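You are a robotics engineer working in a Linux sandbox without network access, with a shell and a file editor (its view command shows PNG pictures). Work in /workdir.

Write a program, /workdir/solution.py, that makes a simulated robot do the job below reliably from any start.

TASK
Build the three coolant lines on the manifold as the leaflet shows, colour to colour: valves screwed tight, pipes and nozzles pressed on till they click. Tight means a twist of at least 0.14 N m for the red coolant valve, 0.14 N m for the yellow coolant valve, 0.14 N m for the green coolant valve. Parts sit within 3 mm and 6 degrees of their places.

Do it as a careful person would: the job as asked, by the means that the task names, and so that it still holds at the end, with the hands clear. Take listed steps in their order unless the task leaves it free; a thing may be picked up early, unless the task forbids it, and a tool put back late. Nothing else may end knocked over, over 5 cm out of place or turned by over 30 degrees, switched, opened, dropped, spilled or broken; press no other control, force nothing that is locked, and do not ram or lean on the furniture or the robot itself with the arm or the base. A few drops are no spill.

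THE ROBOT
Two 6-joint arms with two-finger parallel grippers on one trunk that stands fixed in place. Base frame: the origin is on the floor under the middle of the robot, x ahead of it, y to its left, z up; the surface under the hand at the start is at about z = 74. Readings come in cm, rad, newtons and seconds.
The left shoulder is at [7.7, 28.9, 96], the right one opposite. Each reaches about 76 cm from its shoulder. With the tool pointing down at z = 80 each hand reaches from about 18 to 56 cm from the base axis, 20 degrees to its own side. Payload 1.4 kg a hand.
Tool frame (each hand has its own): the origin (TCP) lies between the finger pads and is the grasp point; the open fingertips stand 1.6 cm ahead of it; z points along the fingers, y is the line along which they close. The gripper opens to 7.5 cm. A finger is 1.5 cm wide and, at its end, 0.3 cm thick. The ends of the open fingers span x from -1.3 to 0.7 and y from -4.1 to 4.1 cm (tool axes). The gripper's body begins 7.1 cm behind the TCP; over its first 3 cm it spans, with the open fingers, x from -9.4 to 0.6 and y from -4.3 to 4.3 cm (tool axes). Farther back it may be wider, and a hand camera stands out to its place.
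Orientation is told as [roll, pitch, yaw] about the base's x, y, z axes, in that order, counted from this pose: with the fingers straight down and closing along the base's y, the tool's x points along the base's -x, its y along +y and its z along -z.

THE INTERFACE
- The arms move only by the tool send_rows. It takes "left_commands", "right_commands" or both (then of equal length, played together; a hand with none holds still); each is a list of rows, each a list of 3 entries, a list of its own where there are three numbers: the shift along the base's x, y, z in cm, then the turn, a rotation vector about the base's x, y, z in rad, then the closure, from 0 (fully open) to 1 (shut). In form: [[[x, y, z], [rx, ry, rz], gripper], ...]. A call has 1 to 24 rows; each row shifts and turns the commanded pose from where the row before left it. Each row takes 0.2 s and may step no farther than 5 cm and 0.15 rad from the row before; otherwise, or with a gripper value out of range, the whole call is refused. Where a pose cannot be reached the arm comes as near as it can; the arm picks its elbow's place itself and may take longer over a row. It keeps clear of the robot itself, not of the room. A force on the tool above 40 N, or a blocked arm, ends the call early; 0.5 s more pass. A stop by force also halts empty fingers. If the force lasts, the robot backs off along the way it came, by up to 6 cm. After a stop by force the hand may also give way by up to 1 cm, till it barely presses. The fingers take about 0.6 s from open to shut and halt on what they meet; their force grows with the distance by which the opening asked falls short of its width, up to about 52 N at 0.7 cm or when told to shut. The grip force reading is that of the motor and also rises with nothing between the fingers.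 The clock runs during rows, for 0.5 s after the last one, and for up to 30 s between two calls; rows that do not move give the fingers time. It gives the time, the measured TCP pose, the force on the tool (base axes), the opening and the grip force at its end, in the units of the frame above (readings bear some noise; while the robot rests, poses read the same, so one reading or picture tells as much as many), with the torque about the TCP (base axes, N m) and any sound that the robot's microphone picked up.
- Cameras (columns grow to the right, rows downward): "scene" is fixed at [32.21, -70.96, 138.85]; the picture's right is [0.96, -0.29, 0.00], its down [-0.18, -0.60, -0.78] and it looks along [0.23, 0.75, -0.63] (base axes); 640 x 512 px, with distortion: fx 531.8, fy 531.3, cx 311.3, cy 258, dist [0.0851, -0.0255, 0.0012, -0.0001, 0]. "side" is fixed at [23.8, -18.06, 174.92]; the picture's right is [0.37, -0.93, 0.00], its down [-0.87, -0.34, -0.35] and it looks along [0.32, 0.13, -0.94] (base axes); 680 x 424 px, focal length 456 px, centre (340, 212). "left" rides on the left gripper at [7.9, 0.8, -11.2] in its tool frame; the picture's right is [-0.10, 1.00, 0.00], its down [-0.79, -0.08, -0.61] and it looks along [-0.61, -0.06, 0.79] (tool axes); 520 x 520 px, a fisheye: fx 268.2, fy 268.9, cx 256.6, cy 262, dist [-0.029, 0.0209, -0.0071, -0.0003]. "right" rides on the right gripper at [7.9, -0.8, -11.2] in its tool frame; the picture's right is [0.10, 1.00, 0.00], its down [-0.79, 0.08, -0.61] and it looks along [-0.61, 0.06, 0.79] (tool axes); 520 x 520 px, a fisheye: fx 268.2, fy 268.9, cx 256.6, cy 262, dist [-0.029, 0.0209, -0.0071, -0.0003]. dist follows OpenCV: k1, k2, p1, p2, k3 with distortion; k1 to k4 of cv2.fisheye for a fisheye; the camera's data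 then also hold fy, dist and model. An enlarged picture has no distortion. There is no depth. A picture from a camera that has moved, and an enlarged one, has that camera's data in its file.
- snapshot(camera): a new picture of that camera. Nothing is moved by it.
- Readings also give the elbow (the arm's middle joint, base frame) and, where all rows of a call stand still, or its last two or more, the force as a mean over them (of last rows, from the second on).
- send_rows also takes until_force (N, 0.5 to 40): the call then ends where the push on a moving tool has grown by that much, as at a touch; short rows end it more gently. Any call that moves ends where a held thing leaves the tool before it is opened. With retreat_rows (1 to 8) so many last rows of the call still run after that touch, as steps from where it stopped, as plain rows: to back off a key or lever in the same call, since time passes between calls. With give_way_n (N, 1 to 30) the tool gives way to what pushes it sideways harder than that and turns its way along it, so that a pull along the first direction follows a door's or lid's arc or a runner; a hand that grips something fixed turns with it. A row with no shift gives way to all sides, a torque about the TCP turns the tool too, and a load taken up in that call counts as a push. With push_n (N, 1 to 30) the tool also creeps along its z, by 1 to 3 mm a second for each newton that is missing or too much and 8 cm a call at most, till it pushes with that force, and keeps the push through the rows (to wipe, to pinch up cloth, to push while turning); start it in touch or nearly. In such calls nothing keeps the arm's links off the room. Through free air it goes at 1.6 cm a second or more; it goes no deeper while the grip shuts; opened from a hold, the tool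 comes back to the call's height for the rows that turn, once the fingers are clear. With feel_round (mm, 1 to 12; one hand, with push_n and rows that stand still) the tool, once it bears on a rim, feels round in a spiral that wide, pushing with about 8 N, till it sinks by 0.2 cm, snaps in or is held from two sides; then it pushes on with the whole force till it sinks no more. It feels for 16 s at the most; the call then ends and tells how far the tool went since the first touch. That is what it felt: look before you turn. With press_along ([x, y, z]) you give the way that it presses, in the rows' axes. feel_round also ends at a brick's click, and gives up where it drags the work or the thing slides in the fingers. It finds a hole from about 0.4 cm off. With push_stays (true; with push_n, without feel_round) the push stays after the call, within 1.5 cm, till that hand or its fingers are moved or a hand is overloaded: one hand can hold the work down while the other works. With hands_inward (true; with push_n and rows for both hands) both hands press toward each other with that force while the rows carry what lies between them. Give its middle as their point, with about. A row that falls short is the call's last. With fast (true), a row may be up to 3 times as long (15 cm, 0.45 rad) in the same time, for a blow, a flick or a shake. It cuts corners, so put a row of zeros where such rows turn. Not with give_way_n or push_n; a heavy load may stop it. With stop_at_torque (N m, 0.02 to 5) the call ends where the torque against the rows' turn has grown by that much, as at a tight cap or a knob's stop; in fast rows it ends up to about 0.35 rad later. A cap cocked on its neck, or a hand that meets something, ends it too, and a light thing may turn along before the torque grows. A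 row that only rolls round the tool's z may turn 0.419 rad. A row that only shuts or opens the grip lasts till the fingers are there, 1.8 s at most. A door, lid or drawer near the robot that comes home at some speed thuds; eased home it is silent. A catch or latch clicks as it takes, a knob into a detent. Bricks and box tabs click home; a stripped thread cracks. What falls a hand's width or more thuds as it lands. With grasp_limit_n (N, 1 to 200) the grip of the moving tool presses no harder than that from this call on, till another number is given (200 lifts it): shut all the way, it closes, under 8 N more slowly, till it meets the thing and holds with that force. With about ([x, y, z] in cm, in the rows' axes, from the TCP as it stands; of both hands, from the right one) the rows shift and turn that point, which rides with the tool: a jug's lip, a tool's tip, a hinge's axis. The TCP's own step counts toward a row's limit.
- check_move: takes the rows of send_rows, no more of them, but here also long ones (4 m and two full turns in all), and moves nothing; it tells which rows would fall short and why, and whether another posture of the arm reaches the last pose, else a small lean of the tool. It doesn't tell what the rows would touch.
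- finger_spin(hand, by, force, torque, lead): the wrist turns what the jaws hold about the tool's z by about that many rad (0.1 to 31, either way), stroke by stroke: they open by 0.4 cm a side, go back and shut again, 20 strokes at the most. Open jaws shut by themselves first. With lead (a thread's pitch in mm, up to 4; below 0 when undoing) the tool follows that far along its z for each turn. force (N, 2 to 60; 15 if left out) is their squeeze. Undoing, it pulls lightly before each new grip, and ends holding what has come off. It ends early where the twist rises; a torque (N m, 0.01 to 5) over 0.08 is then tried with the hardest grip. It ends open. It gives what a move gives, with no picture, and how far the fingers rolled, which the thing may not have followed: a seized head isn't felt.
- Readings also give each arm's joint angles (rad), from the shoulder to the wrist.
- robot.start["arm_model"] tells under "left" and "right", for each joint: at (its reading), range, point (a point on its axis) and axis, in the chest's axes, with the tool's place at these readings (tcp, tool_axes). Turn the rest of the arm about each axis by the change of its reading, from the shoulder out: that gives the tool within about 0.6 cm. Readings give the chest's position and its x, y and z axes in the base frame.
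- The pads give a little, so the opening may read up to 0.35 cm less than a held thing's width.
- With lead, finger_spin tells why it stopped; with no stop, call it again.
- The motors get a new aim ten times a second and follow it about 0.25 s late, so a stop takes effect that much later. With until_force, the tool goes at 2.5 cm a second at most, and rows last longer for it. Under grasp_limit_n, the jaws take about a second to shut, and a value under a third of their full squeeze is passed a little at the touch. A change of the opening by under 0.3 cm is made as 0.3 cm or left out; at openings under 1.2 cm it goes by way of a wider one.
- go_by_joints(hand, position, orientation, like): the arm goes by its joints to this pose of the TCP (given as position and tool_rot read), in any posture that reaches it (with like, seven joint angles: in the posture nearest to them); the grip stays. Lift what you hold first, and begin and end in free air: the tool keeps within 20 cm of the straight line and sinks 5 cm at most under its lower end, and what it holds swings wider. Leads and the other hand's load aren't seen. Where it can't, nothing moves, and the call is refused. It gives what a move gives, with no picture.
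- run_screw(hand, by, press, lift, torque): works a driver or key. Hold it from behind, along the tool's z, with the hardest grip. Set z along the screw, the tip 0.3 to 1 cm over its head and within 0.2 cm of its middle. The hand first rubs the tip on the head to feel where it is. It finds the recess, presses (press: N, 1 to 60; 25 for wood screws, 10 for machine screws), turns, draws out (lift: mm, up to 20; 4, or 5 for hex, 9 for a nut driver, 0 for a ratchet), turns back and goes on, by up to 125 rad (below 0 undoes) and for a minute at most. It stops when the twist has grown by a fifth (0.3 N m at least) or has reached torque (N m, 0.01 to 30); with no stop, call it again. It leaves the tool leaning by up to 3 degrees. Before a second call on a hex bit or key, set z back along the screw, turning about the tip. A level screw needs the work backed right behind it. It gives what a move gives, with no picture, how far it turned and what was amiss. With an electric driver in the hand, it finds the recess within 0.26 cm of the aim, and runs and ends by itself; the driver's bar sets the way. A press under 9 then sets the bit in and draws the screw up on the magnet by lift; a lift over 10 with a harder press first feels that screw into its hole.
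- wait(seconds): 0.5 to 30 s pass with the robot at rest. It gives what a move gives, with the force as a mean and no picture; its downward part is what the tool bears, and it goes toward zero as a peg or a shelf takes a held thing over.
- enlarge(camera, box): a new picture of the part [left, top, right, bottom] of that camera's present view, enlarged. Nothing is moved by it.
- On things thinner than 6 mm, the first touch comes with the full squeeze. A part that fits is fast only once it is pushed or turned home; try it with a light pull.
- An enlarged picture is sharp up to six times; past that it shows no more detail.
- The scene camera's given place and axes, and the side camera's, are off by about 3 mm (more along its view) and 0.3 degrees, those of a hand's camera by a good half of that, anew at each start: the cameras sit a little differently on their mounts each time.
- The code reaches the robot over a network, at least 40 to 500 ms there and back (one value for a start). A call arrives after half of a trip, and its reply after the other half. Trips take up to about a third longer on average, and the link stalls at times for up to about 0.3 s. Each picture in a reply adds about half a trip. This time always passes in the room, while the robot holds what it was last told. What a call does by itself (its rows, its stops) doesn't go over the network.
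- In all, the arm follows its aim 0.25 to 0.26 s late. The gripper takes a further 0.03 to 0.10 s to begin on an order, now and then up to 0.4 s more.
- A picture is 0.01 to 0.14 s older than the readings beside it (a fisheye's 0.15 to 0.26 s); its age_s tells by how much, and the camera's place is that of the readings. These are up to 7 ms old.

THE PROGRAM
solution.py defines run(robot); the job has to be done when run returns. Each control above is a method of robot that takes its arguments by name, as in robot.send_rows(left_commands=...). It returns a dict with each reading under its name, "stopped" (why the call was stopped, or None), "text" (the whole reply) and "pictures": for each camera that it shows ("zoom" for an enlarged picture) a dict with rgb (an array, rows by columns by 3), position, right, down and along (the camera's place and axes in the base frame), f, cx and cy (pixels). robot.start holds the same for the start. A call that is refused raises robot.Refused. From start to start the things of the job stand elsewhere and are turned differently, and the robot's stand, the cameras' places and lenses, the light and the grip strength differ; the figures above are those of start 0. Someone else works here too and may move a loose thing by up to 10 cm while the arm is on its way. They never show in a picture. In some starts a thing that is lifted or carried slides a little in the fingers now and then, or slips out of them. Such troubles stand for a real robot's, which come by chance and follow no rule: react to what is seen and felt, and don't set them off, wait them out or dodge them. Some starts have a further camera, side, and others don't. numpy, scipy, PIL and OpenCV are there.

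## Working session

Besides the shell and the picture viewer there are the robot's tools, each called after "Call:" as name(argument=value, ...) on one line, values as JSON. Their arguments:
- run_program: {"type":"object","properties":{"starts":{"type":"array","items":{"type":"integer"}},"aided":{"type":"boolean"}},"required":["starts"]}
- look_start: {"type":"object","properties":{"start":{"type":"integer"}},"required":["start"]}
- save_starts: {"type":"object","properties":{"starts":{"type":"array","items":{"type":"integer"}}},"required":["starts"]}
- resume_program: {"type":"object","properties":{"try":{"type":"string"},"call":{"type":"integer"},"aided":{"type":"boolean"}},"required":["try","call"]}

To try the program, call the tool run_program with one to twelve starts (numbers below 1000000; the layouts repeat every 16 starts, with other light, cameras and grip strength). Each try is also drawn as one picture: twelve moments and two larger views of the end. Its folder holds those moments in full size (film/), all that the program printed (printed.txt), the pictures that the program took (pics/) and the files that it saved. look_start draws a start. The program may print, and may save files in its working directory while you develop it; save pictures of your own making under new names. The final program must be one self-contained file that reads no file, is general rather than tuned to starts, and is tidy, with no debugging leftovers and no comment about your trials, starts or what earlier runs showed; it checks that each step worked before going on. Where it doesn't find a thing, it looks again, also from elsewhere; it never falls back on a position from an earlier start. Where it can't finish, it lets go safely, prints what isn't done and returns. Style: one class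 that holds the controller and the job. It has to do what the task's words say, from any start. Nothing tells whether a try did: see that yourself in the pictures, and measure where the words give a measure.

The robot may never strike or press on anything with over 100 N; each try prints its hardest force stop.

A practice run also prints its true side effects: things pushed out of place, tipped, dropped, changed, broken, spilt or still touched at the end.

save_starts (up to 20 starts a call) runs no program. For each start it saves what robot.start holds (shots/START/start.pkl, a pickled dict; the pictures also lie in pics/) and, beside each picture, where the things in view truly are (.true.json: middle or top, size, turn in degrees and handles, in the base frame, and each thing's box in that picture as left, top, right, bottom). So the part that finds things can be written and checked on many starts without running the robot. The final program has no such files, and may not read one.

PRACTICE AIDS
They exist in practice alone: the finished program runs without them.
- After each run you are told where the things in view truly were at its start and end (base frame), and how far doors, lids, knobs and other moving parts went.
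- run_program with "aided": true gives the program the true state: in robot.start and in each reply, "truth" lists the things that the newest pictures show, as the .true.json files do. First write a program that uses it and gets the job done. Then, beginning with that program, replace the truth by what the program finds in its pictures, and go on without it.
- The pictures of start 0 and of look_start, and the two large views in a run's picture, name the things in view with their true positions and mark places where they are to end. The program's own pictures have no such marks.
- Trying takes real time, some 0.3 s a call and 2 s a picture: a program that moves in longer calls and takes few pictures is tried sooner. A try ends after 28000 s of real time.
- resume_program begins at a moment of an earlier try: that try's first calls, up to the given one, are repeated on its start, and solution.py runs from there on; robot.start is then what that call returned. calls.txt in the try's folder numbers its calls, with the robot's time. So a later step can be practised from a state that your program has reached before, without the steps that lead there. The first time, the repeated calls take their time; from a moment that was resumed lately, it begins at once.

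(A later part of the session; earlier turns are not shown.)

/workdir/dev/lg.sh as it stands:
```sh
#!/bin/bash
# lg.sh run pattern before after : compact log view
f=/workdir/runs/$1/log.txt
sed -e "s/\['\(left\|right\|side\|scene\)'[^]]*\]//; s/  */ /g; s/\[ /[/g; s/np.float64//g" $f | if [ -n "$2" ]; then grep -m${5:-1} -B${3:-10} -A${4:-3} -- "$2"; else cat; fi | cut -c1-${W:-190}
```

View /workdir/dev/a.png

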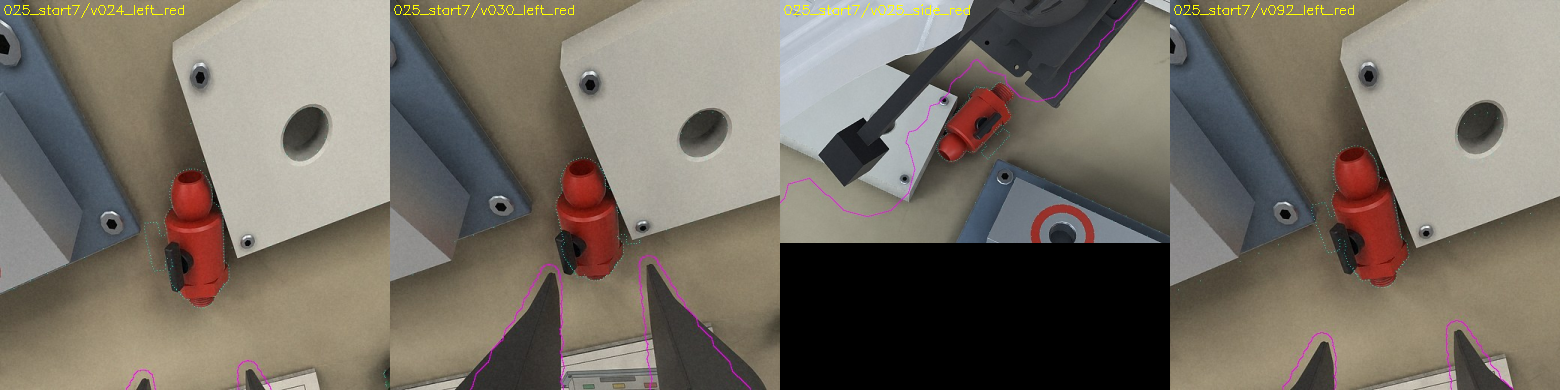

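```bash
cd /workdir/dev; W=170 ./lg.sh 026_start2 "INSERT" 0 45 | grep -v "^.\{1,8\}measure"
```

```text
 713.6 INSERT green valve [-54. 69. 53. 17. -46. -36.]
 721.9 grip open 3.17 foot [2.74 -0.31 2.31] slant 62.4 skew -0.2 foot at [0.16 -7.17 6.85] tilt [1.49 0.09]
 725.6 f 2 want [-0.52 0.59 4.02 -6.85 -0.47 1.93] miss [0.06 -0. 0.43 -0.33 0.05 0.45] lead [-0.21 0.82 0.06 -0.14 -0.47 -0.02] F [-0.5 0.4 0.1]
 725.6 settle True 1 [0.02 -0.14 0.21 -0.45 -0.1 0.19]
 725.6 grip open 3.17 foot [2.74 -0.32 2.32] slant 61.9 skew -0.1 foot at [-0.02 -7.34 4.97] tilt [-0.34 -0.34]
 729.0 f 1 want [-0.08 1.33 -2.48 2.29 -0.41 -1.64] miss [0.01 -0.31 1.56 -1.31 0.1 0.45] lead [-0.22 1.12 -2.04 1.76 -0.58 -0.79] F [-1.41 2.89 0.4 ]
 730.2 f 1 want [-0.01 0.31 -1.56 1.31 -0.1 -0.45] miss [-0.02 0.02 -0.17 -0.31 -0.14 0.34] lead [-0.21 1.08 -1.83 2.05 -0.45 -1.13] F [-0.71 3. 0.4 ]
 731.2 f 1 want [0.02 -0.02 0.17 0.31 0.14 -0.34] miss [-0.04 -0.1 1.22 -0.47 -0.39 -0.12] lead [-0.18 1.2 -0.68 2.54 0.79 -1.01] F [0.4 0.7 1.9]
 732.2 f 1 want [0.04 0.1 -1.22 0.47 0.39 0.12] miss [0. -0.07 1.04 -0.42 -0.16 0.74] lead [-0.18 1.25 -1.71 2.97 0.96 -0.27] F [-0.51 1.6 0.9 ]
 733.7 f 3 want [-0. 1.33 -0.71 -1.17 0.16 -0.74] miss [-0.07 -0.21 -0.44 -1.24 0.3 0.51] lead [-0.14 1.47 -1.28 0.69 0.66 -0.75] F [-0.3 0.2 0.8]
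 735.3 f 4 want [0.07 0.43 0.47 0.99 -0.3 -0.51] miss [-0.04 -0.45 0.62 -3.01 -0.77 0.18] lead [0.26 1.92 -0.09 3.68 0.22 -0.93] F [-0.3 -0. 3.7]
 736.4 f 1 want [0.03 -1.52 -1.18 5.54 0.77 -0.19] miss [-0.03 0.19 1.2 0.29 -0.45 -0.07] lead [0.29 -0.96 -1.66 3.39 0.61 -0.86] F [0.11 -1.3 0.1 ]
 737.4 f 1 want [0.03 -0.19 -1.2 -0.29 0.45 0.07] miss [0.01 -0.04 0.23 -1.54 0.21 0.63] lead [0.28 -0.93 -1.9 0.98 0.42 -0.18] F [-1. 0.5 -0.8]
 738.7 f 1 want [-0.01 0.04 -0.23 1.54 -0.21 -0.63] miss [0.05 -0.23 0.41 -1.44 0.08 0.73] lead [0.24 -0.7 -2.32 2.43 -0.49 -0.86] F [-0.51 1.5 -0.6 ]
 739.7 f 1 want [-0.05 0.23 -0.41 1.44 -0.08 -0.73] miss [0.07 -0.24 0.02 0.18 -0.17 0.06] lead [0.2 1. -2.32 2.23 -0.35 -0.92] F [-1.4 0.69 0.1 ]
 740.8 f 1 want [-0.07 0.24 -0.02 -0.18 0.17 -0.06] miss [0.05 -0.16 -0.25 -1.32 -0.11 -0.14] lead [-0.26 1.16 -2.1 0.78 0.52 -0.78] F [-1.92 3.99 0.3 ]
 740.8 settle False 5 [-0.35 0.38 -0.61 1.49 1.05 -0.19]
 740.8 grip open 3.17 foot [2.72 -0.33 2.35] slant 61.6 skew 0.1 foot at [0.42 -7.99 5.83] tilt [-1.3 1.68]
 744.2 f 1 want [0.11 0.18 1.35 -0.25 0.89 1.14] miss [-0.13 -0.08 1.29 -1.08 0.07 0.66] lead [0.36 1.23 -0.71 0.5 0.45 -0.19] F [-1.41 2.29 1.7 ]
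 745.2 f 1 want [0.13 0.08 -1.29 1.08 -0.07 -0.66] miss [-0.12 0.32 0.46 -0.47 -0.13 0.48] lead [0.48 0.93 -1.2 0.99 -0.32 -0.63] F [-1.41 1.79 -0.6 ]
 746.3 f 1 want [0.12 -0.32 -0.46 0.47 0.13 -0.48] miss [0.1 0.13 0.42 -0.23 -0.03 0.25] lead [0.37 -0.9 -1.62 1.21 0.44 -0.88] F [0.31 -2.1 -1.9 ]
 747.3 f 1 want [-0.1 -0.13 -0.42 0.23 0.03 -0.25] miss [0.09 0.1 0.2 -0.14 0.14 -0.01] lead [-0.31 -1. -1.81 1.34 0.33 -0.87] F [1. -0.4 -0.5]
 748.9 f 4 want [-0.09 1.17 0.13 -1.45 -0.14 0.01] miss [-0.04 -0.52 1.4 -1.56 -0.12 0.09] lead [-0.27 1.28 -0.8 0.98 -0.32 -0.95] F [0.49 1.3 1.4 ]
 749.9 f 1 want [0.04 0.74 -1.36 1.3 0.12 -0.09] miss [-0.12 -0.64 1.16 -1.13 -0.38 0.1 ] lead [-0.19 1.89 -1.92 2.07 0.79 -1.05] F [0.9 0.4 1.3]
 749.9 inserted [-0.02 0.01 0.44] [0.9 0.4 1.3 0.1 0.07 0.04]
 753.8 f 8 want [15.93 -8.6 20.79 -25.43 73.28 51.19] miss [0.24 -0.08 0.77 -0.97 0.69 -0.41] lead [0.09 3.01 0.06 6.2 -0.7 0.75] F [-3.31 1.69 6. ]
 754.8 f 1 want [-0.24 0.08 -0.77 0.97 -0.69 0.41] miss [0.15 0.11 -0.59 1.32 0.77 0.38] lead [-0.37 2.9 0.06 4.89 -1.47 0.37] F [-3.62 3.58 4.8 ]
 758.0 f 6 want [0.01 -6.06 -0.95 6.99 0.04 -0. ] miss [-0.03 0.44 0.76 1.28 -0.54 0.2 ] lead [-0.33 -1.2 -1.23 1.78 -0.48 0.05] F [0.1 -0.9 -0.8]
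 758.0 Traceback (most recent call last):
 File "solution.py", line 2050, in run
 try: f(Spy(robot))
 ~^^^^^^^^^^^^
 File "solution.py", line 2067, in run
 job = V.load(robot, '/workdir/runs/025_start2/state_13.pkl'); job.mount(job.part('green', 'valve'))
 ~~~~~~~~~^^^^^^^^^^^^^^^^^^^^^^^^^^^^
 File "solution.py", line 1906, in mount
 self.tighten(part)
 ~~~~~~~~~~~~^^^^^^
 File "solution.py", line 1829, in tighten
 ensure(len(sweep) > 20, 'no hand has room to turn it')
 ~~~~~~^^^^^^^^^^^^^^^^^^^^^^^^^^^^^^^^^^^^^^^^^^^^^^^^
 File "solution.py", line 117, in ensure
 raise RuntimeError(trouble)
```

```bash
cd /workdir/dev; wc -l src/*; cat src/a_geo.py src/b_models.py
```

```text
  118 src/a_geo.py
  113 src/b_models.py
  471 src/c_vision.py
  223 src/d_arm.py
   77 src/e_grips.py
  467 src/f_job.py
  472 src/g_job.py
 1941 total
"""Builds the three coolant lines on the manifold: valves first, then pipes, then nozzles.

Lengths are in cm. Poses are 4x4 matrices in the bench frame: its origin lies on the table under
the middle port, x points to the leaflet, y to the red port and z up. A part's own z runs from its
foot (thread or socket) to its top. A twist is a shift followed by a rotation vector.
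"""
from contextlib import contextmanager
from functools import partial
from itertools import product
from types import SimpleNamespace as Record

import cv2
import numpy as np
from scipy.linalg import block_diag
from scipy.ndimage import distance_transform_edt, gaussian_filter1d
from scipy.spatial.distance import cdist
from scipy.spatial.transform import Rotation

X, Y, Z = np.eye(3)
DEG = np.pi / 180


# ---------------------------------------------------------------- poses

def turn(vector):
    vector = np.array(vector, float)
    return Rotation.from_rotvec(vector.reshape(-1, 3)).as_matrix().reshape(vector.shape + (3,))


def spin(axis, angle):
    return turn(np.multiply.outer(angle, axis))


def pose(rotation=np.eye(3), place=(0, 0, 0)):
    rotation, place = np.asarray(rotation), np.asarray(place)
    result = np.zeros(np.broadcast_shapes(rotation.shape[:-2], place.shape[:-1]) + (4, 4))
    result[..., :3, :3], result[..., :3, 3], result[..., 3, 3] = rotation, place, 1
    return result


def inverse(frame):
    return np.linalg.inv(frame)


def carry(frame, points):
    """Points given in a frame (or in each of a stack of frames), in the frame's parent."""
    points = np.asarray(points, float)
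    shift = frame[..., :3, 3] if points.ndim == 1 else frame[..., None, :3, 3]
    return points @ np.swapaxes(frame[..., :3, :3], -1, -2) + shift


def moved(frame, twist, pivot=None):
    """The frame turned about the pivot (its own origin if none is given) and shifted."""
    rotation, place = turn(twist[..., 3:]), frame[..., :3, 3]
    if pivot is not None:
        place = pivot + (rotation @ (place - pivot)[..., None])[..., 0]
    return pose(rotation @ frame[..., :3, :3], place + twist[..., :3])


def shifted(frame, shift):
    return pose(frame[..., :3, :3], frame[..., :3, 3] + shift)


def twist_between(start, end):
    rotation = Rotation.from_matrix(end[:3, :3] @ start[:3, :3].T)
    return np.r_[end[:3, 3] - start[:3, 3], rotation.as_rotvec()]


def length(vectors):
    return np.linalg.norm(vectors, axis=-1)


def unit(vectors):
    return vectors / (length(vectors)[..., None] + 1e-12)


def angle_between(a, b):
    return np.arctan2(length(np.cross(a, b)), np.sum(a * b, -1))


def aligning(a, b):
    """The least rotation that takes direction a to direction b."""
    return turn(unit(np.cross(a, b)) * angle_between(a, b)[..., None])


def wrapped(angle):
    return (angle + np.pi) % (2 * np.pi) - np.pi


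def circle(radius, height=0.0, count=32):
    angles = np.arange(count) * 2 * np.pi / count + np.pi / 2
    return np.c_[radius * np.cos(angles), radius * np.sin(angles), np.full(count, height)]


def corners(low, high):
    return np.array(list(product(*zip(low, high))), float)


def box_distance(points, low, high):
    beyond = np.maximum(np.subtract(low, points), points - high)
    return length(np.maximum(beyond, 0)) + np.minimum(beyond.max(-1), 0)


def among(thing, things):
    return int(any(thing is other for other in things))


def longest_run(flags):
    """The indices of the longest unbroken run of true flags round a circle."""
    twice = np.tile(flags, 2)
    runs = np.split(np.arange(len(twice)), np.flatnonzero(np.diff(twice)) + 1)
    return max((run for run in runs if twice[run[0]]), key=len, default=np.zeros(0, int))[:len(flags)] % len(flags)


def ensure(condition, trouble):
    if not condition:
        raise RuntimeError(trouble)


# ---------------------------------------------------------------- the things, as measured

TABLE_HEIGHT = 74.0
TABLE = ((-36, -61, -5), (42.5, 61, 0))
PORT_HEIGHT = 4.2
PORTS = {'red': np.array([0, 7.5, PORT_HEIGHT]), 'yellow': np.array([0, 0, PORT_HEIGHT]),
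         'green': np.array([0, -7.5, PORT_HEIGHT])}
BAR = ((-2, -11.25, 0), (2, 11.25, PORT_HEIGHT))
PLATE = ((-3.75, -13, 0), (3.75, 13, 0.7))
BARB = ((2, -4.5, 1.4), (5.2, -2.3, 3.5))
VALVE_RACK = ((-0.85, 16.55, 0), (5.85, 36.45, 1.7))
PIPE_RACK = ((-0.85, -36.45, 0), (5.85, -16.55, 0.7))
RACK_HOLES = [np.array([2.5, y, 1.7]) for y in (19.9, 26.5, 33.1)]
RACK_PEGS = [np.array([2.5, y, 0.7]) for y in (-19.9, -26.5, -33.1)]
FIXTURES = [BAR, PLATE, BARB, VALVE_RACK, PIPE_RACK]
LEAFLET = np.array([[0, -21, 0], [0, 21, 0], [13.5, 21, 26.5], [13.5, -21, 26.5]])
LEAFLET_DEPTH = 19.3
KINDS = ('valve', 'pipe', 'nozzle')
THREAD_LENGTH = 1.1
THREAD_LEFT = 0.4
SOCKET_DEPTH = 1.3
TWIST = 0.26
SWEEP_OPENING = 5.8
MAP_STEP = 0.04
LEVER = ((-0.2, 1.52, 2.0), (0.2, 2.05, 3.95))


def part_shape(pieces, extras=(), height=1.2, slope=0.0):
    """A part made of convex turned pieces, each a paint and a list of (height, radius). It lies
    with its middle at this height and its axis at this slope. Its map gives the distance from it
    by height and radius."""
    solids = [(paint, np.vstack([circle(r, z) for z, r in outline])) for paint, outline in pieces]
    profile = np.array([point for _, outline in pieces for point in outline])
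    z, r = np.mgrid[-4:profile[-1, 0] + 4:MAP_STEP, 0:6:MAP_STEP]
    inside = np.zeros(z.shape, bool)
    for _, outline in pieces:
        inside |= r <= np.interp(z, *np.transpose(outline), left=-1, right=-1)
    distances = (distance_transform_edt(~inside) - distance_transform_edt(inside)) * MAP_STEP
    heights = np.linspace(0.4, profile[-1, 0] - 0.4, int(profile[-1, 0] / 0.7))
    radii = np.interp(heights, z[:, 0], (inside * r).max(1))
    return Record(solids=solids + list(extras), length=profile[-1, 0], height=height, slope=slope,
                  map=distances, heights=heights, radii=radii)


def ball(top):
    return [(top - drop, np.sqrt(0.82 ** 2 - (drop - 0.65) ** 2))
            for drop in (1.3, 1.1, 0.85, 0.65, 0.45, 0.2, 0)]


def valve_shape():
    pieces = [('own', [(0, 0.55), (0.1, 0.62), (1.1, 0.62)]),
              ('own', [(1.1, 1.18), (4.1, 1.18), (4.25, 1.06)]), ('own', ball(5.6))]
    hexagon = np.vstack([circle(1.385, z, 6) for z in (1.1, 1.8)])
    stem = circle(0.45, 0, 12)[:, [0, 2, 1]] + [0, 0, 2.95]
    return part_shape(pieces, [('own', hexagon), ('black', corners(*LEVER)),
                               ('black', np.vstack([stem + Y, stem + 1.5 * Y]))])


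def pipe_shape(beads):
    pieces = [('own', [(0, 1.2), (1.4, 1.2)]), ('grey', [(1.4, 1.2), (2.35, 0.72)])]
    for z in 2.0 * np.arange(1, beads + 1):
        pieces.append(('grey', [(z + 0.35, 1.19), (z + 1.35, 1.19), (z + 2.35, 0.68)]))
    z = 2.0 * beads + 2
    return part_shape(pieces + [('grey', [(z + 0.35, 1.19), (z + 1.35, 1.19)]), ('grey', ball(z + 2.7))])


def nozzle_shape(waist, tip, height, slope):
    return part_shape([('own', [(0, 1.2), (1.43, 1.2), waist]), ('own', [waist] + tip)], (), height, slope)


# In the order of mounting: the lowest first, so that none stands in the hand's way to the next.
SHAPES = {
    ('red', 'valve'): valve_shape(),
    ('green', 'valve'): valve_shape(),
    ('yellow', 'valve'): valve_shape(),
    ('red', 'pipe'): pipe_shape(2),
    ('green', 'pipe'): pipe_shape(3),
    ('yellow', 'pipe'): pipe_shape(4),
    ('red', 'nozzle'): nozzle_shape((2.7, 0.55), [(5.0, 0.28)], 0.9, -14 * DEG),
    ('green', 'nozzle'): nozzle_shape((2.1, 0.86), [(3.45, 1.5), (3.8, 1.5)], 1.4, 5 * DEG),
    ('yellow', 'nozzle'): nozzle_shape((2.25, 0.9), [(3.4, 0.75)], 1.1, -12 * DEG),
}


def fixture_edges():
    """Points on the edges of the manifold and the racks, with what lies on their inner side."""
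    edges = []

    def add(points, inward, face, tone, rim=False):
        for point, way in zip(points, np.broadcast_to(inward, points.shape)):
            edges.append((point, way, face, tone, rim))

    def rectangle(middle, u, v, tone, step, rim):
        for along, out in ((u, v), (u, -v), (v, u), (v, -u)):
            spots = np.linspace(-0.85, 0.85, max(2, round(2 * length(along) / step)))
            add(middle + out + np.outer(spots, along), -unit(out), unit(np.cross(u, v)), tone, rim)

    for colour, port in PORTS.items():
        add(port + circle(1.28, 0, 24), circle(1, 0, 24), Z, colour)
        add(port + circle(1.78, 0, 24), -circle(1, 0, 24), Z, colour)
        rectangle(np.array([-2, port[1], 3.17]), 0.5 * Z, 1.4 * Y, colour, 0.5, False)
    for (low, high), tone in ((PLATE, 'blue'), (BAR, 'blue'), (VALVE_RACK, 'white'), (PIPE_RACK, 'white')):
        half = np.subtract(high, low) / 2
        rectangle(np.array(high) - half * [1, 1, 0], half[0] * X, half[1] * Y, tone, 1.2, True)
    for hole in RACK_HOLES:
        add(hole + circle(0.72, 0, 12), -circle(1, 0, 12), Z, 'grey')
    points, inward, faces, tones, rims = map(np.array, zip(*edges))
    return Record(points=points, inward=inward, faces=faces, tones=tones, rims=rims, holder=None)


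FIXED = fixture_edges()
```

```bash
cd /workdir/dev; cat src/c_vision.py
```

```text
# ---------------------------------------------------------------- pictures

def given_pose(picture):
    u, _, v = np.linalg.svd(np.array([picture['right'], picture['down'], picture['along']]).T)
    return pose(u @ v, picture['position'])


def make_view(picture, frame, camera):
    return Record(camera=camera, frame=frame, image=np.float32(picture['rgb']),
                  focal=np.array([picture['f'], picture.get('fy', picture['f'])]),
                  centre=np.array([picture['cx'], picture['cy']]), model=picture.get('model'),
                  dist=picture.get('dist'), hidden=np.zeros(picture['rgb'].shape[:2], np.uint8))


def shrunk(view, factor):
    image = cv2.resize(view.image, None, fx=factor, fy=factor, interpolation=cv2.INTER_AREA)
    hidden = cv2.resize(view.hidden, image.shape[1::-1], interpolation=cv2.INTER_NEAREST)
    return Record(**{**vars(view), 'image': image, 'hidden': hidden, 'focal': view.focal * factor,
                     'centre': (view.centre + 0.5) * factor - 0.5})


def distortion(view, square):
    k = view.dist
    terms = k[:4] if view.model == 'fisheye' else (k[0], k[1], k[4], 0)
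    return 1 + square * (terms[0] + square * (terms[1] + square * (terms[2] + square * terms[3])))


def tangential(view, flat):
    x, y, (p, q) = flat[..., 0], flat[..., 1], view.dist[2:4]
    return np.stack([2 * p * x * y + q * (3 * x * x + y * y), p * (x * x + 3 * y * y) + 2 * q * x * y], -1)


def project(view, points):
    local = (points - view.frame[:3, 3]) @ view.frame[:3, :3]
    if view.model == 'fisheye':
        angle = np.minimum(np.arctan2(length(local[..., :2]), local[..., 2]), 1.6)[..., None]
        flat = unit(local[..., :2]) * angle * distortion(view, angle ** 2)
    else:
        flat = np.clip(local[..., :2] / np.maximum(local[..., 2:], 0.05), -8, 8)
        if view.model:
            flat = np.clip(flat, -1.2, 1.2)
            flat = flat * distortion(view, length(flat)[..., None] ** 2) + tangential(view, flat)
    return flat * view.focal + view.centre


def sight(view, pixels):
    """Unit rays through the pixels."""
    flat = seen = (pixels - view.centre) / view.focal
    for _ in range(6 if view.model else 0):
        skew = 0 if view.model == 'fisheye' else tangential(view, flat)
        flat = (seen - skew) / distortion(view, length(flat)[..., None] ** 2)
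    size = length(flat)[..., None]
    angle = size if view.model == 'fisheye' else np.arctan(size)
    return np.concatenate([unit(flat) * np.sin(angle), np.cos(angle)], -1) @ view.frame[:3, :3].T


def at_height(view, pixels, height):
    eye, rays = view.frame[:3, 3], sight(view, pixels)
    return eye + rays * (height - eye[2]) / np.minimum(rays[..., 2:], -1e-3)


def pixels_per_cm(view, point):
    ray = unit(point - view.frame[:3, 3])
    across = unit(np.cross(ray, view.frame[:3, 1]))
    steps = project(view, point + 0.1 * np.array([across, np.cross(ray, across)])) - project(view, point)
    return 10 * length(steps).mean()


def in_sight(view, pixels, covered=None, border=4):
    """Whether the pixels lie in the picture and are not covered (by the robot, if nothing is named)."""
    size = np.array(view.hidden.shape[::-1])
    inside = ((pixels >= border) & (pixels <= size - 1 - border)).all(-1)
    if view.model == 'fisheye':
        inside &= length((pixels - view.centre) / view.focal) < 0.97
    return inside & (sample(view.hidden if covered is None else covered, pixels) == 0)


def grown(layer, radius):
    width = 2 * int(np.clip(round(radius), 1, 25)) + 1
    return cv2.dilate(layer, cv2.getStructuringElement(cv2.MORPH_ELLIPSE, (width, width)))


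def sample(layer, pixels):
    spots = np.clip(np.rint(pixels), 0, np.array(layer.shape[1::-1]) - 1).astype(int)
    return layer[spots[..., 1], spots[..., 0]]


def fill(layer, pixels, value=1):
    hull = cv2.convexHull(np.float32(np.clip(pixels, -1e4, 1e4)))
    cv2.fillConvexPoly(layer, np.int32(np.rint(hull * 16)), value, shift=4)


def fill_ahead(view, layer, points):
    """Fills the outline of those points that lie ahead of the camera."""
    ahead = points[unit(points - view.frame[:3, 3]) @ view.frame[:3, 2] > 0.3]
    if len(ahead) > 2:
        fill(layer, project(view, ahead))


def tone(rgb, name):
    """How strongly colours show the named paint; shading changes the coloured ones but little."""
    r, g, b = rgb[..., 0], rgb[..., 1], rgb[..., 2]
    if name == 'red':
        return (r - np.maximum(g, b)) / (r + 8)
    if name == 'yellow':
        return (np.minimum(r, g) - b - np.maximum(0.6 * r - g, 0)) / (np.maximum(r, g) + 8)
    if name == 'green':
        return 1.3 * (g - np.maximum(r, b)) / (g + 8)
    if name == 'blue':
        return 2.5 * (b - r) / (b + r + 8)
    if name == 'white':
        return 0.6 * np.log(b + 20)
    return -0.6 * np.log((r + g) / 2 + 20)


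def paint_map(image, colour):
    """From 0 to 1, whether each pixel shows a part of this colour."""
    tones = tone(image, colour)
    table = np.clip(np.percentile(tones[::4, ::4], 80), 0.08, 0.3)
    level = {'red': 0.42, 'yellow': 0.25 + 0.75 * table, 'green': 0.27}[colour]
    return np.clip((tones - level) * 6 + 0.5, 0, 1)


def dark_map(image):
    """From 0 to 1, whether each pixel shows the dark grey of a pipe or a lever."""
    table = np.percentile(image[::4, ::4].reshape(-1, 3), 65, axis=0) + 1
    relative = image / table
    plain = np.clip(3 - 6 * np.ptp(relative, axis=-1) / (relative.max(-1) + 0.1), 0, 1)
    dark = np.clip((0.62 - relative[..., 0]) * 5 + 0.5, 0, 1)
    cool = np.clip((relative[..., 2] + 0.05) / (relative[..., 0] + 0.05) * 8 - 8, 0, 1)
    return dark * np.maximum(cool * plain, np.clip(2.5 - 10 * relative[..., 0], 0, 1))


def behind_fixtures(points, eye):
    way = eye - points + 1e-9
    covered = np.zeros(points.shape[:-1], bool)
    for low, high in FIXTURES:
        a, b = (np.add(low, 0.06) - points) / way, (np.subtract(high, 0.06) - points) / way
        enter, leave = np.minimum(a, b).max(-1), np.maximum(a, b).min(-1)
        covered |= (np.maximum(enter, 0) < leave) & (enter < 1)
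    return covered


def draw_part(view, shape, frame):
    """A picture of the numbers (from 1) of the part's pieces, and each piece's corners in it."""
    layer = np.zeros(view.hidden.shape, np.uint8)
    solids = [carry(frame, vertices) for _, vertices in shape.solids]
    outlines = [project(view, vertices) for vertices in solids]
    for i in np.argsort([-length(vertices.mean(0) - view.frame[:3, 3]) for vertices in solids]):
        fill(layer, outlines[i], int(i) + 1)
    return layer, solids, outlines


def silhouette(view, part, border):
    layer = np.uint8(draw_part(view, part.shape, part.frame)[0] > 0)
    return grown(layer, border * pixels_per_cm(view, middle(part))) if layer.any() else layer


def part_outline(view, part, covered):
    """Points where the part's paint ends as seen in the view: places, inward normals and tones."""
    layer, solids, outlines = draw_part(view, part.shape, part.frame)
    paints = np.array(['none'] + [paint for paint, _ in part.shape.solids])
    step = max(0.12 * pixels_per_cm(view, middle(part)), 2)
    found = []
    for i, (vertices, pixels) in enumerate(zip(solids, outlines)):
        hull = cv2.convexHull(np.float32(pixels), returnPoints=False)[:, 0]
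        hull = np.r_[hull, hull[0]]
        sides = np.diff(pixels[hull], axis=0)
        run = np.r_[0, np.cumsum(length(sides))]
        marks = np.arange(step / 2, min(run[-1], 400 * step), step)
        k = np.searchsorted(run, marks) - 1
        share = ((marks - run[k]) / (run[k + 1] - run[k]))[:, None]
        points = vertices[hull[k]] * (1 - share) + vertices[hull[k + 1]] * share
        spots, inward = project(view, points), unit(sides[k] @ [[0, 1], [-1, 0]])
        inward *= np.sign(np.sum((pixels.mean(0) - spots) * inward, 1))[:, None]
        inner, outer = (paints[sample(layer, spots + side * inward)] for side in (2, -2.5))
        paint = paints[i + 1]
        keep = (inner == paint) & ((outer == 'none') | (outer == 'grey') & (paint == 'own'))
        found.append((points[keep], inward[keep],
                      np.full(keep.sum(), part.colour if paint == 'own' else 'grey', 'U6')))
    points, inward, tones = (np.concatenate(column) for column in zip(*found))
    keep = in_sight(view, project(view, points), covered) & ~behind_fixtures(points, view.frame[:3, 3])
    return points[keep], inward[keep], tones[keep]


def fixture_outline(view, covered):
    """The fixtures' edges that the view shows: places, inward normals and tones."""
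    edges, eye = FIXED, view.frame[:3, 3]
    pixels, back = project(view, edges.points), unit(eye - edges.points)
    along = project(view, edges.points + 0.01 * np.cross(edges.inward, edges.faces)) - pixels
    inward = unit(along @ [[0, 1], [-1, 0]])
    inward *= np.sign(np.sum((project(view, edges.points + 0.01 * edges.inward) - pixels) * inward, 1))[:, None]
    keep = (np.sum(back * edges.faces, 1) > 0.15) & (~edges.rims | (np.sum(back * edges.inward, 1) > 0))
    keep &= in_sight(view, pixels, covered) & ~behind_fixtures(edges.points, eye)
    return edges.points[keep], inward[keep], edges.tones[keep]


def outlines_in(view, bodies, parts):
    """The outline of each body, less what the robot and the other parts cover."""
    eye = view.frame[:3, 3]
    covers = [(part, silhouette(view, part, 0.15)) for part in parts]
    result = []
    for body in bodies:
        covered = view.hidden * (body.holder != view.camera)
        for part, cover in covers:
            if body is FIXED or length(middle(part) - eye) < length(middle(body) - eye) - 1e-6:
                covered = covered | cover
        result.append(fixture_outline(view, covered) if body is FIXED else part_outline(view, body, covered))
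    return result


def match_edges(view, points, inward, tones, reach):
    """Seeks each edge along its normal. Gives its offset (px), whether it is there, and the
    offset's change per cm of the point's shift."""
    pixels, steps = project(view, points), np.arange(-reach - 4, reach + 4.1, 0.5)
    line = pixels[:, None] + steps[:, None] * inward[:, None]
    across = (inward @ [[0, 1], [-1, 0]])[:, None]
    colours = sum(cv2.remap(view.image, np.float32(line + side * across), None, cv2.INTER_LINEAR,
                            borderMode=cv2.BORDER_REPLICATE) for side in (-1, 0, 1)) / 3
    profile = np.zeros(line.shape[:2])
    for name in set(tones):
        profile[tones == name] = tone(colours[tones == name], name)
    slope = 2 * gaussian_filter1d(profile, 2.0, axis=1, order=1)
    peak = np.argmax(slope[:, 8:-8] * np.exp(-0.5 * (steps[8:-8] / reach) ** 2), axis=1) + 8
    rows = np.arange(len(peak))
    for _ in range(2):
        peak += np.sign(slope[rows, peak + 1] - slope[rows, peak - 1]).astype(int) * (
            np.maximum(slope[rows, peak + 1], slope[rows, peak - 1]) > slope[rows, peak])
    a, b, c = (slope[rows, peak + k] for k in (-1, 0, 1))
    there = (b >= np.maximum(a, c)) & (b > 0.018)
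    offset = steps[peak] + there * 0.25 * (a - c) / np.minimum(a - 2 * b + c, -1e-9)
    change = project(view, points[:, None] + 1e-3 * np.eye(3)) - pixels[:, None]
    return offset, there, np.sum(change * inward[:, None], -1) / 1e-3


def solve_robustly(rows, values, stiffness, pull):
    """Least squares that discounts outliers, with a Gaussian prior. Gives the step and its
    covariance. Neighbouring edge points err alike, so each counts for less."""
    step = np.zeros(rows.shape[1])
    for width in (8, 4, 2, 1.5, 1.5):
        weights = 0.25 / (1 + ((values - rows @ step) / width) ** 2)
        covariance = np.linalg.inv(rows.T @ (rows * weights[:, None]) + stiffness)
        step = covariance @ (rows.T @ (values * weights) + stiffness @ pull)
    return step, covariance


def middle(part):
    return carry(part.frame, Z * part.shape.length / 2)


def freedom(things, spread, pivot):
    """An unknown twist about the pivot that moves these views and parts together."""
    return Record(things=things, spread=spread, pivot=pivot, twist=np.zeros(6))


def adjust(views, bodies, freedoms, parts, reach):
    """Spends the freedoms on laying the bodies' outlines on the edges in the views, which are
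    sought up to reach (cm) away; blur may widen or narrow each outline a little. Leaves with each
    freedom its twist and the spread that is left, and with each body the count and the share of
    its edge points that were found."""
    blurs, size = np.eye(len(views) * len(bodies)), 6 * len(freedoms)
    stiffness = block_diag(*[np.linalg.inv(each.spread) for each in freedoms], blurs)
    for scale in (1, 0.6, 0.3, 0.1, 0.1):
        rows, values, found, sought = [stiffness[:0]], [[]], np.zeros(len(bodies)), np.zeros(len(bodies))
        for v, view in enumerate(views):
            for b, (points, inward, tones) in enumerate(outlines_in(view, bodies, parts)):
                if not len(points):
                    continue
                distance = np.median(length(points - view.frame[:3, 3]))
                pixels = int(np.clip(scale * reach * view.focal[0] / distance, 3, 30))
                offset, there, change = match_edges(view, points, inward, tones, pixels)
                noise = np.hypot(0.3 + 0.1 * (pixels - 3), 0.015 * length(change))
                row = [np.c_[change, np.cross(points - each.pivot, change)]
                       * (among(bodies[b], each.things) - among(view, each.things)) for each in freedoms]
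                row.append(np.tile(blurs[v * len(bodies) + b], (len(points), 1)))
                rows.append((np.hstack(row) / noise[:, None])[there])
                values.append((offset / noise)[there])
                found[b] += np.sum(there & (np.abs(offset) < 2.5 * noise))
                sought[b] += len(points)
        pull = -np.concatenate([each.twist for each in freedoms] + [0 * blurs[0]])
        steps, covariance = solve_robustly(np.vstack(rows), np.concatenate(values), stiffness, pull)
        for each, step in zip(freedoms, steps[:size].reshape(-1, 6)):
            for thing in each.things:
                thing.frame = moved(thing.frame, step, each.pivot)
            each.twist, each.pivot = each.twist + step, each.pivot + step[:3]
    for i, each in enumerate(freedoms):
        each.left = covariance[6 * i:6 * i + 6, 6 * i:6 * i + 6]
    for body, count, total in zip(bodies, found, sought):
        body.found, body.share = count, count / max(total, 25)


def rough_turn(view, parts, angle):
    """The rotation of the view, up to this angle, that lays the fixtures best on its edges."""
    points, inward, tones = outlines_in(view, [FIXED], parts)[0]
    if len(points) < 40:
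        return np.zeros(3)
    ticks = np.arange(-angle, angle, 2 / view.focal[0]) * view.focal[0]
    shifts = np.stack(np.meshgrid(ticks, ticks), -1).reshape(-1, 1, 2)
    pixels, blurred, scores = project(view, points), cv2.GaussianBlur(view.image, (0, 0), 1.3), 0
    for name in set(tones):
        layer, own = tone(blurred, name), tones == name
        inner, outer = (sample(layer, pixels[own] + shifts + side * inward[own]) for side in (2, -2))
        scores = scores + np.clip(inner - outer, -0.1, 0.25).sum(1)
    centre = np.median(pixels, axis=0)
    seen, expected = sight(view, centre + shifts[scores.argmax(), 0]), sight(view, centre)
    return np.cross(seen, expected)


def spread_of(shifts, turns):
    return np.diag(np.r_[np.broadcast_to(shifts, 3), np.broadcast_to(turns, 3)] ** 2)


def ring_maps(view, pixels):
    """For each port colour, its tone at the pixels; zero where they are out of sight."""
    colours = cv2.remap(view.image, np.float32(pixels), None, cv2.INTER_LINEAR)
    return {colour: np.float32(tone(colours, colour) * in_sight(view, pixels)) for colour in PORTS}


def find_ports(view, centre, size, height, headings):
    """Seeks the row of three coloured rings in a square of the level plane at this height. Gives
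    the score and the bench's pose."""
    step = 0.15
    ticks = np.arange(-size, size, step)
    x, y = np.meshgrid(centre[0] + ticks, centre[1] + ticks, indexing='ij')
    maps = ring_maps(view, project(view, np.stack([x, y, np.full_like(x, height)], -1)))
    offsets = np.arange(-17, 18) * step
    radius = np.hypot(*np.meshgrid(offsets, offsets))
    bands = [np.float32(np.abs(radius - r) < 0.25) for r in (1.53, 0.6, 2.25)]
    for colour, layer in maps.items():
        ring, hole, outside = (cv2.filter2D(layer, -1, band / band.sum()) for band in bands)
        maps[colour] = np.pad(cv2.dilate(ring - np.maximum(hole, outside), np.ones((3, 3))), 60)
    best = (0, None)
    for heading in headings:
        scores = []
        for colour, port in PORTS.items():
            i, j = 60 + np.rint(spin(Z, heading) @ port / step).astype(int)[:2]
            scores.append(maps[colour][i:i + len(ticks), j:j + len(ticks)])
        score = np.min(scores, axis=0) * 0.7 + np.sum(scores, axis=0) * 0.1
        spot = np.unravel_index(score.argmax(), score.shape)
        if score[spot] > best[0]:
            best = (score[spot], pose(spin(Z, heading), [x[spot], y[spot], height - PORT_HEIGHT]))
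    return best


def find_leaflet(views):
    """The pose of the leaflet: its white face is sought against what lies around it."""
    ends = np.roll(LEAFLET, -1, axis=0)
    border = np.vstack([np.linspace(a, b, 14)[1:-1] for a, b in zip(LEAFLET, ends)])
    inward = np.repeat(unit(np.roll(ends - LEAFLET, -1, axis=0)), 12, axis=0)
    layers = [cv2.GaussianBlur(tone(view.image, 'white'), (0, 0), 0.8) for view in views]
    best = np.array([18, 0, 0.0])
    for span, counts in (((6, 18, 18 * DEG), (13, 37, 15)), ((1, 1, 2.5 * DEG), (9, 9, 9))):
        grid = best + np.array(list(product(*[np.linspace(-s, s, n) for s, n in zip(span, counts)])))
        frames, scores = pose(spin(Z, grid[:, 2]), grid * [1, 1, 0]), 0
        for view, layer in zip(views, layers):
            inner, outer = (project(view, carry(frames, border + side * inward)) for side in (0.55, -0.55))
            contrast = np.clip(sample(layer, inner) - sample(layer, outer), -0.05, 0.15)
            scores = scores + np.sum(contrast * in_sight(view, inner) * in_sight(view, outer), 1)
        best = grid[scores.argmax()]
    return scores.max(), frames[scores.argmax()]


def lying(part, heading, slope=0.0, roll=0.0):
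    """The attitude of a part whose top points to the heading; a valve's lever is then level."""
    return spin(Z, heading) @ spin(Y, np.pi / 2 - slope - part.shape.slope) @ spin(Z, roll)


def centred(part, rotation, place):
    return pose(rotation, place - rotation[..., 2] * part.shape.length / 2)


def attitudes(part):
    """The ways in which the part can rest, each with the height of its middle."""
    valve, half = part.kind == 'valve', part.shape.length / 2
    ways = [(lying(part, heading, slope, roll), part.shape.height + half * abs(slope) * 0.7)
            for heading in np.arange(0, 360, 10 if half > 3 else 15) * DEG
            for slope in (0, 16 * DEG, -16 * DEG) for roll in ((0, np.pi) if valve else (0,))]
    for heading in np.arange(0, 360, 45 if valve else 360) * DEG:
        ways.append((spin(Z, heading), half + (0 if part.kind == 'nozzle' else 0.65)))
    if part.kind == 'nozzle':
        ways.append((spin(X, np.pi), half))
    return ways


def weigh(view, colour, unknown):
    """Marks where the view can't tell of this colour, and leaves with it the evidence for the
    colour and for dark paint: from -1 (not there) to 1 (there)."""
    view.unknown = unknown | view.hidden
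    view.evidence = [np.float32((2 * layer - 1) * (view.unknown == 0))
                     for layer in (paint_map(view.image, colour), dark_map(view.image))]


def stencils(view, part):
    """Weights for the evidence maps that add up to 1 if the picture shows just this part."""
    layer = draw_part(view, part.shape, part.frame)[0]
    own = np.uint8([False] + [paint == 'own' for paint, _ in part.shape.solids])[layer]
    whole, width, pipe = np.uint8(layer > 0), 0.3 * pixels_per_cm(view, middle(part)), part.kind == 'pipe'
    layers = [(2.0 * own - grown(own, width)) * (2 if pipe else 1),
              whole - own - 0.5 * pipe * (grown(whole, width) - whole)]
    total = sum(np.abs(layer).sum() for layer in layers) + 1e-9
    return [np.float32(layer / total) for layer in layers]


def likeness(view, part):
    return float(sum(np.sum(a * b) for a, b in zip(stencils(view, part), view.evidence)))


def lever_scores(view, valve, frames):
    """For each pose of the valve, by how many cm2 its lever is more black than not in the view."""
    brightness = view.image.max(-1)
    black = np.clip((0.52 - brightness / np.median(brightness)) * 6 + 0.5, 0, 1) * (1 - paint_map(view.image, valve.colour))
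    evidence = (2 * black - 1) * (view.hidden == 0) / pixels_per_cm(view, middle(valve)) ** 2
    lever = np.array([False] + [paint == 'black' for paint, _ in valve.shape.solids])
    return np.array([evidence[lever[draw_part(view, valve.shape, frame)[0]]].sum() for frame in frames])


def placed(thing, frame):
    """A copy of the part or view at another pose."""
    return Record(**{**vars(thing), 'frame': frame})


def stains(view, least):
    """The middle pixels of the weighed colour's patches of at least this many cm2, largest first."""
    _, _, stats, centres = cv2.connectedComponentsWithStats(np.uint8(view.evidence[0] > 0))
    found = []
    for area, centre in zip(stats[1:, 4], centres[1:]):
        point = at_height(view, centre, 1.5) if area > 5 else None
        if point is not None and box_distance(point * [1, 1, 0] - 2.5 * Z, *TABLE) < -0.5:
            found.append((area / pixels_per_cm(view, point) ** 2, centre))
    return [centre for area, centre in sorted(found, key=lambda stain: -stain[0]) if least < area < 35]


def likely_poses(view, part, pixel, count=4):
    """The best few resting poses of the part whose colour covers about this pixel."""
    factor = min(1, 8 / pixels_per_cm(view, at_height(view, pixel, 1.2)))
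    small = shrunk(view, factor)
    pixel, slack, results = (pixel + 0.5) * factor - 0.5, 20, []
    evidence = [np.pad(cv2.resize(layer, None, fx=factor, fy=factor, interpolation=cv2.INTER_AREA), slack)
                for layer in view.evidence]
    for rotation, height in attitudes(part):
        anchor = rotation[:, 2] * (0.7 - part.shape.length / 2) * (part.kind == 'pipe')
        start = at_height(small, pixel, height + anchor[2])
        weights = stencils(small, placed(part, centred(part, rotation, start - anchor)))
        x, y, w, h = cv2.boundingRect(np.uint8((weights[0] != 0) | (weights[1] != 0)))
        if not w:
            continue
        scores = sum(cv2.matchTemplate(layer[y:y + h + 2 * slack, x:x + w + 2 * slack],
                                       weight[y:y + h, x:x + w], cv2.TM_CCORR)
                     for layer, weight in zip(evidence, weights))
        _, score, _, spot = cv2.minMaxLoc(scores)
        place = at_height(small, pixel + spot - slack, height + anchor[2]) - anchor
        results.append((score, centred(part, rotation, place)))
    chosen, axes = [], slice(1, 3) if part.kind == 'valve' else slice(2, 3)
    for score, frame in sorted(results, key=lambda result: -result[0]):
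        if score > 0.25 and len(chosen) < count and all(
                angle_between(frame[:3, axes].T, other[:3, axes].T).max() > 25 * DEG for other in chosen):
            chosen.append(frame)
    return chosen


def fitted(views, part, frame, others):
    """A copy of the part, fitted to the views from this resting pose, with a score up to 1."""
    trial, views = placed(part, frame), [placed(view, view.frame) for view in views]
    spread = spread_of([0.5, 0.5, 0.25], [0.03, 0.03, 0.4] if abs(frame[2, 2]) > 0.9 else 0.15)
    slack = [freedom([view], spread_of(0.15, 1e-4), middle(trial)) for view in views[1:]]
    adjust(views, [trial], [freedom([trial], spread, middle(trial))] + slack, others, 0.45)
    axis = carry(trial.frame, np.outer(trial.shape.heights, Z))
    scores = [likeness(view, trial) * in_sight(view, project(view, axis), 0 * view.hidden).mean() for view in views]
    trial.score = 0.5 * max(scores) + 0.3 * np.mean(scores) + 0.2 * trial.share
    return trial
```

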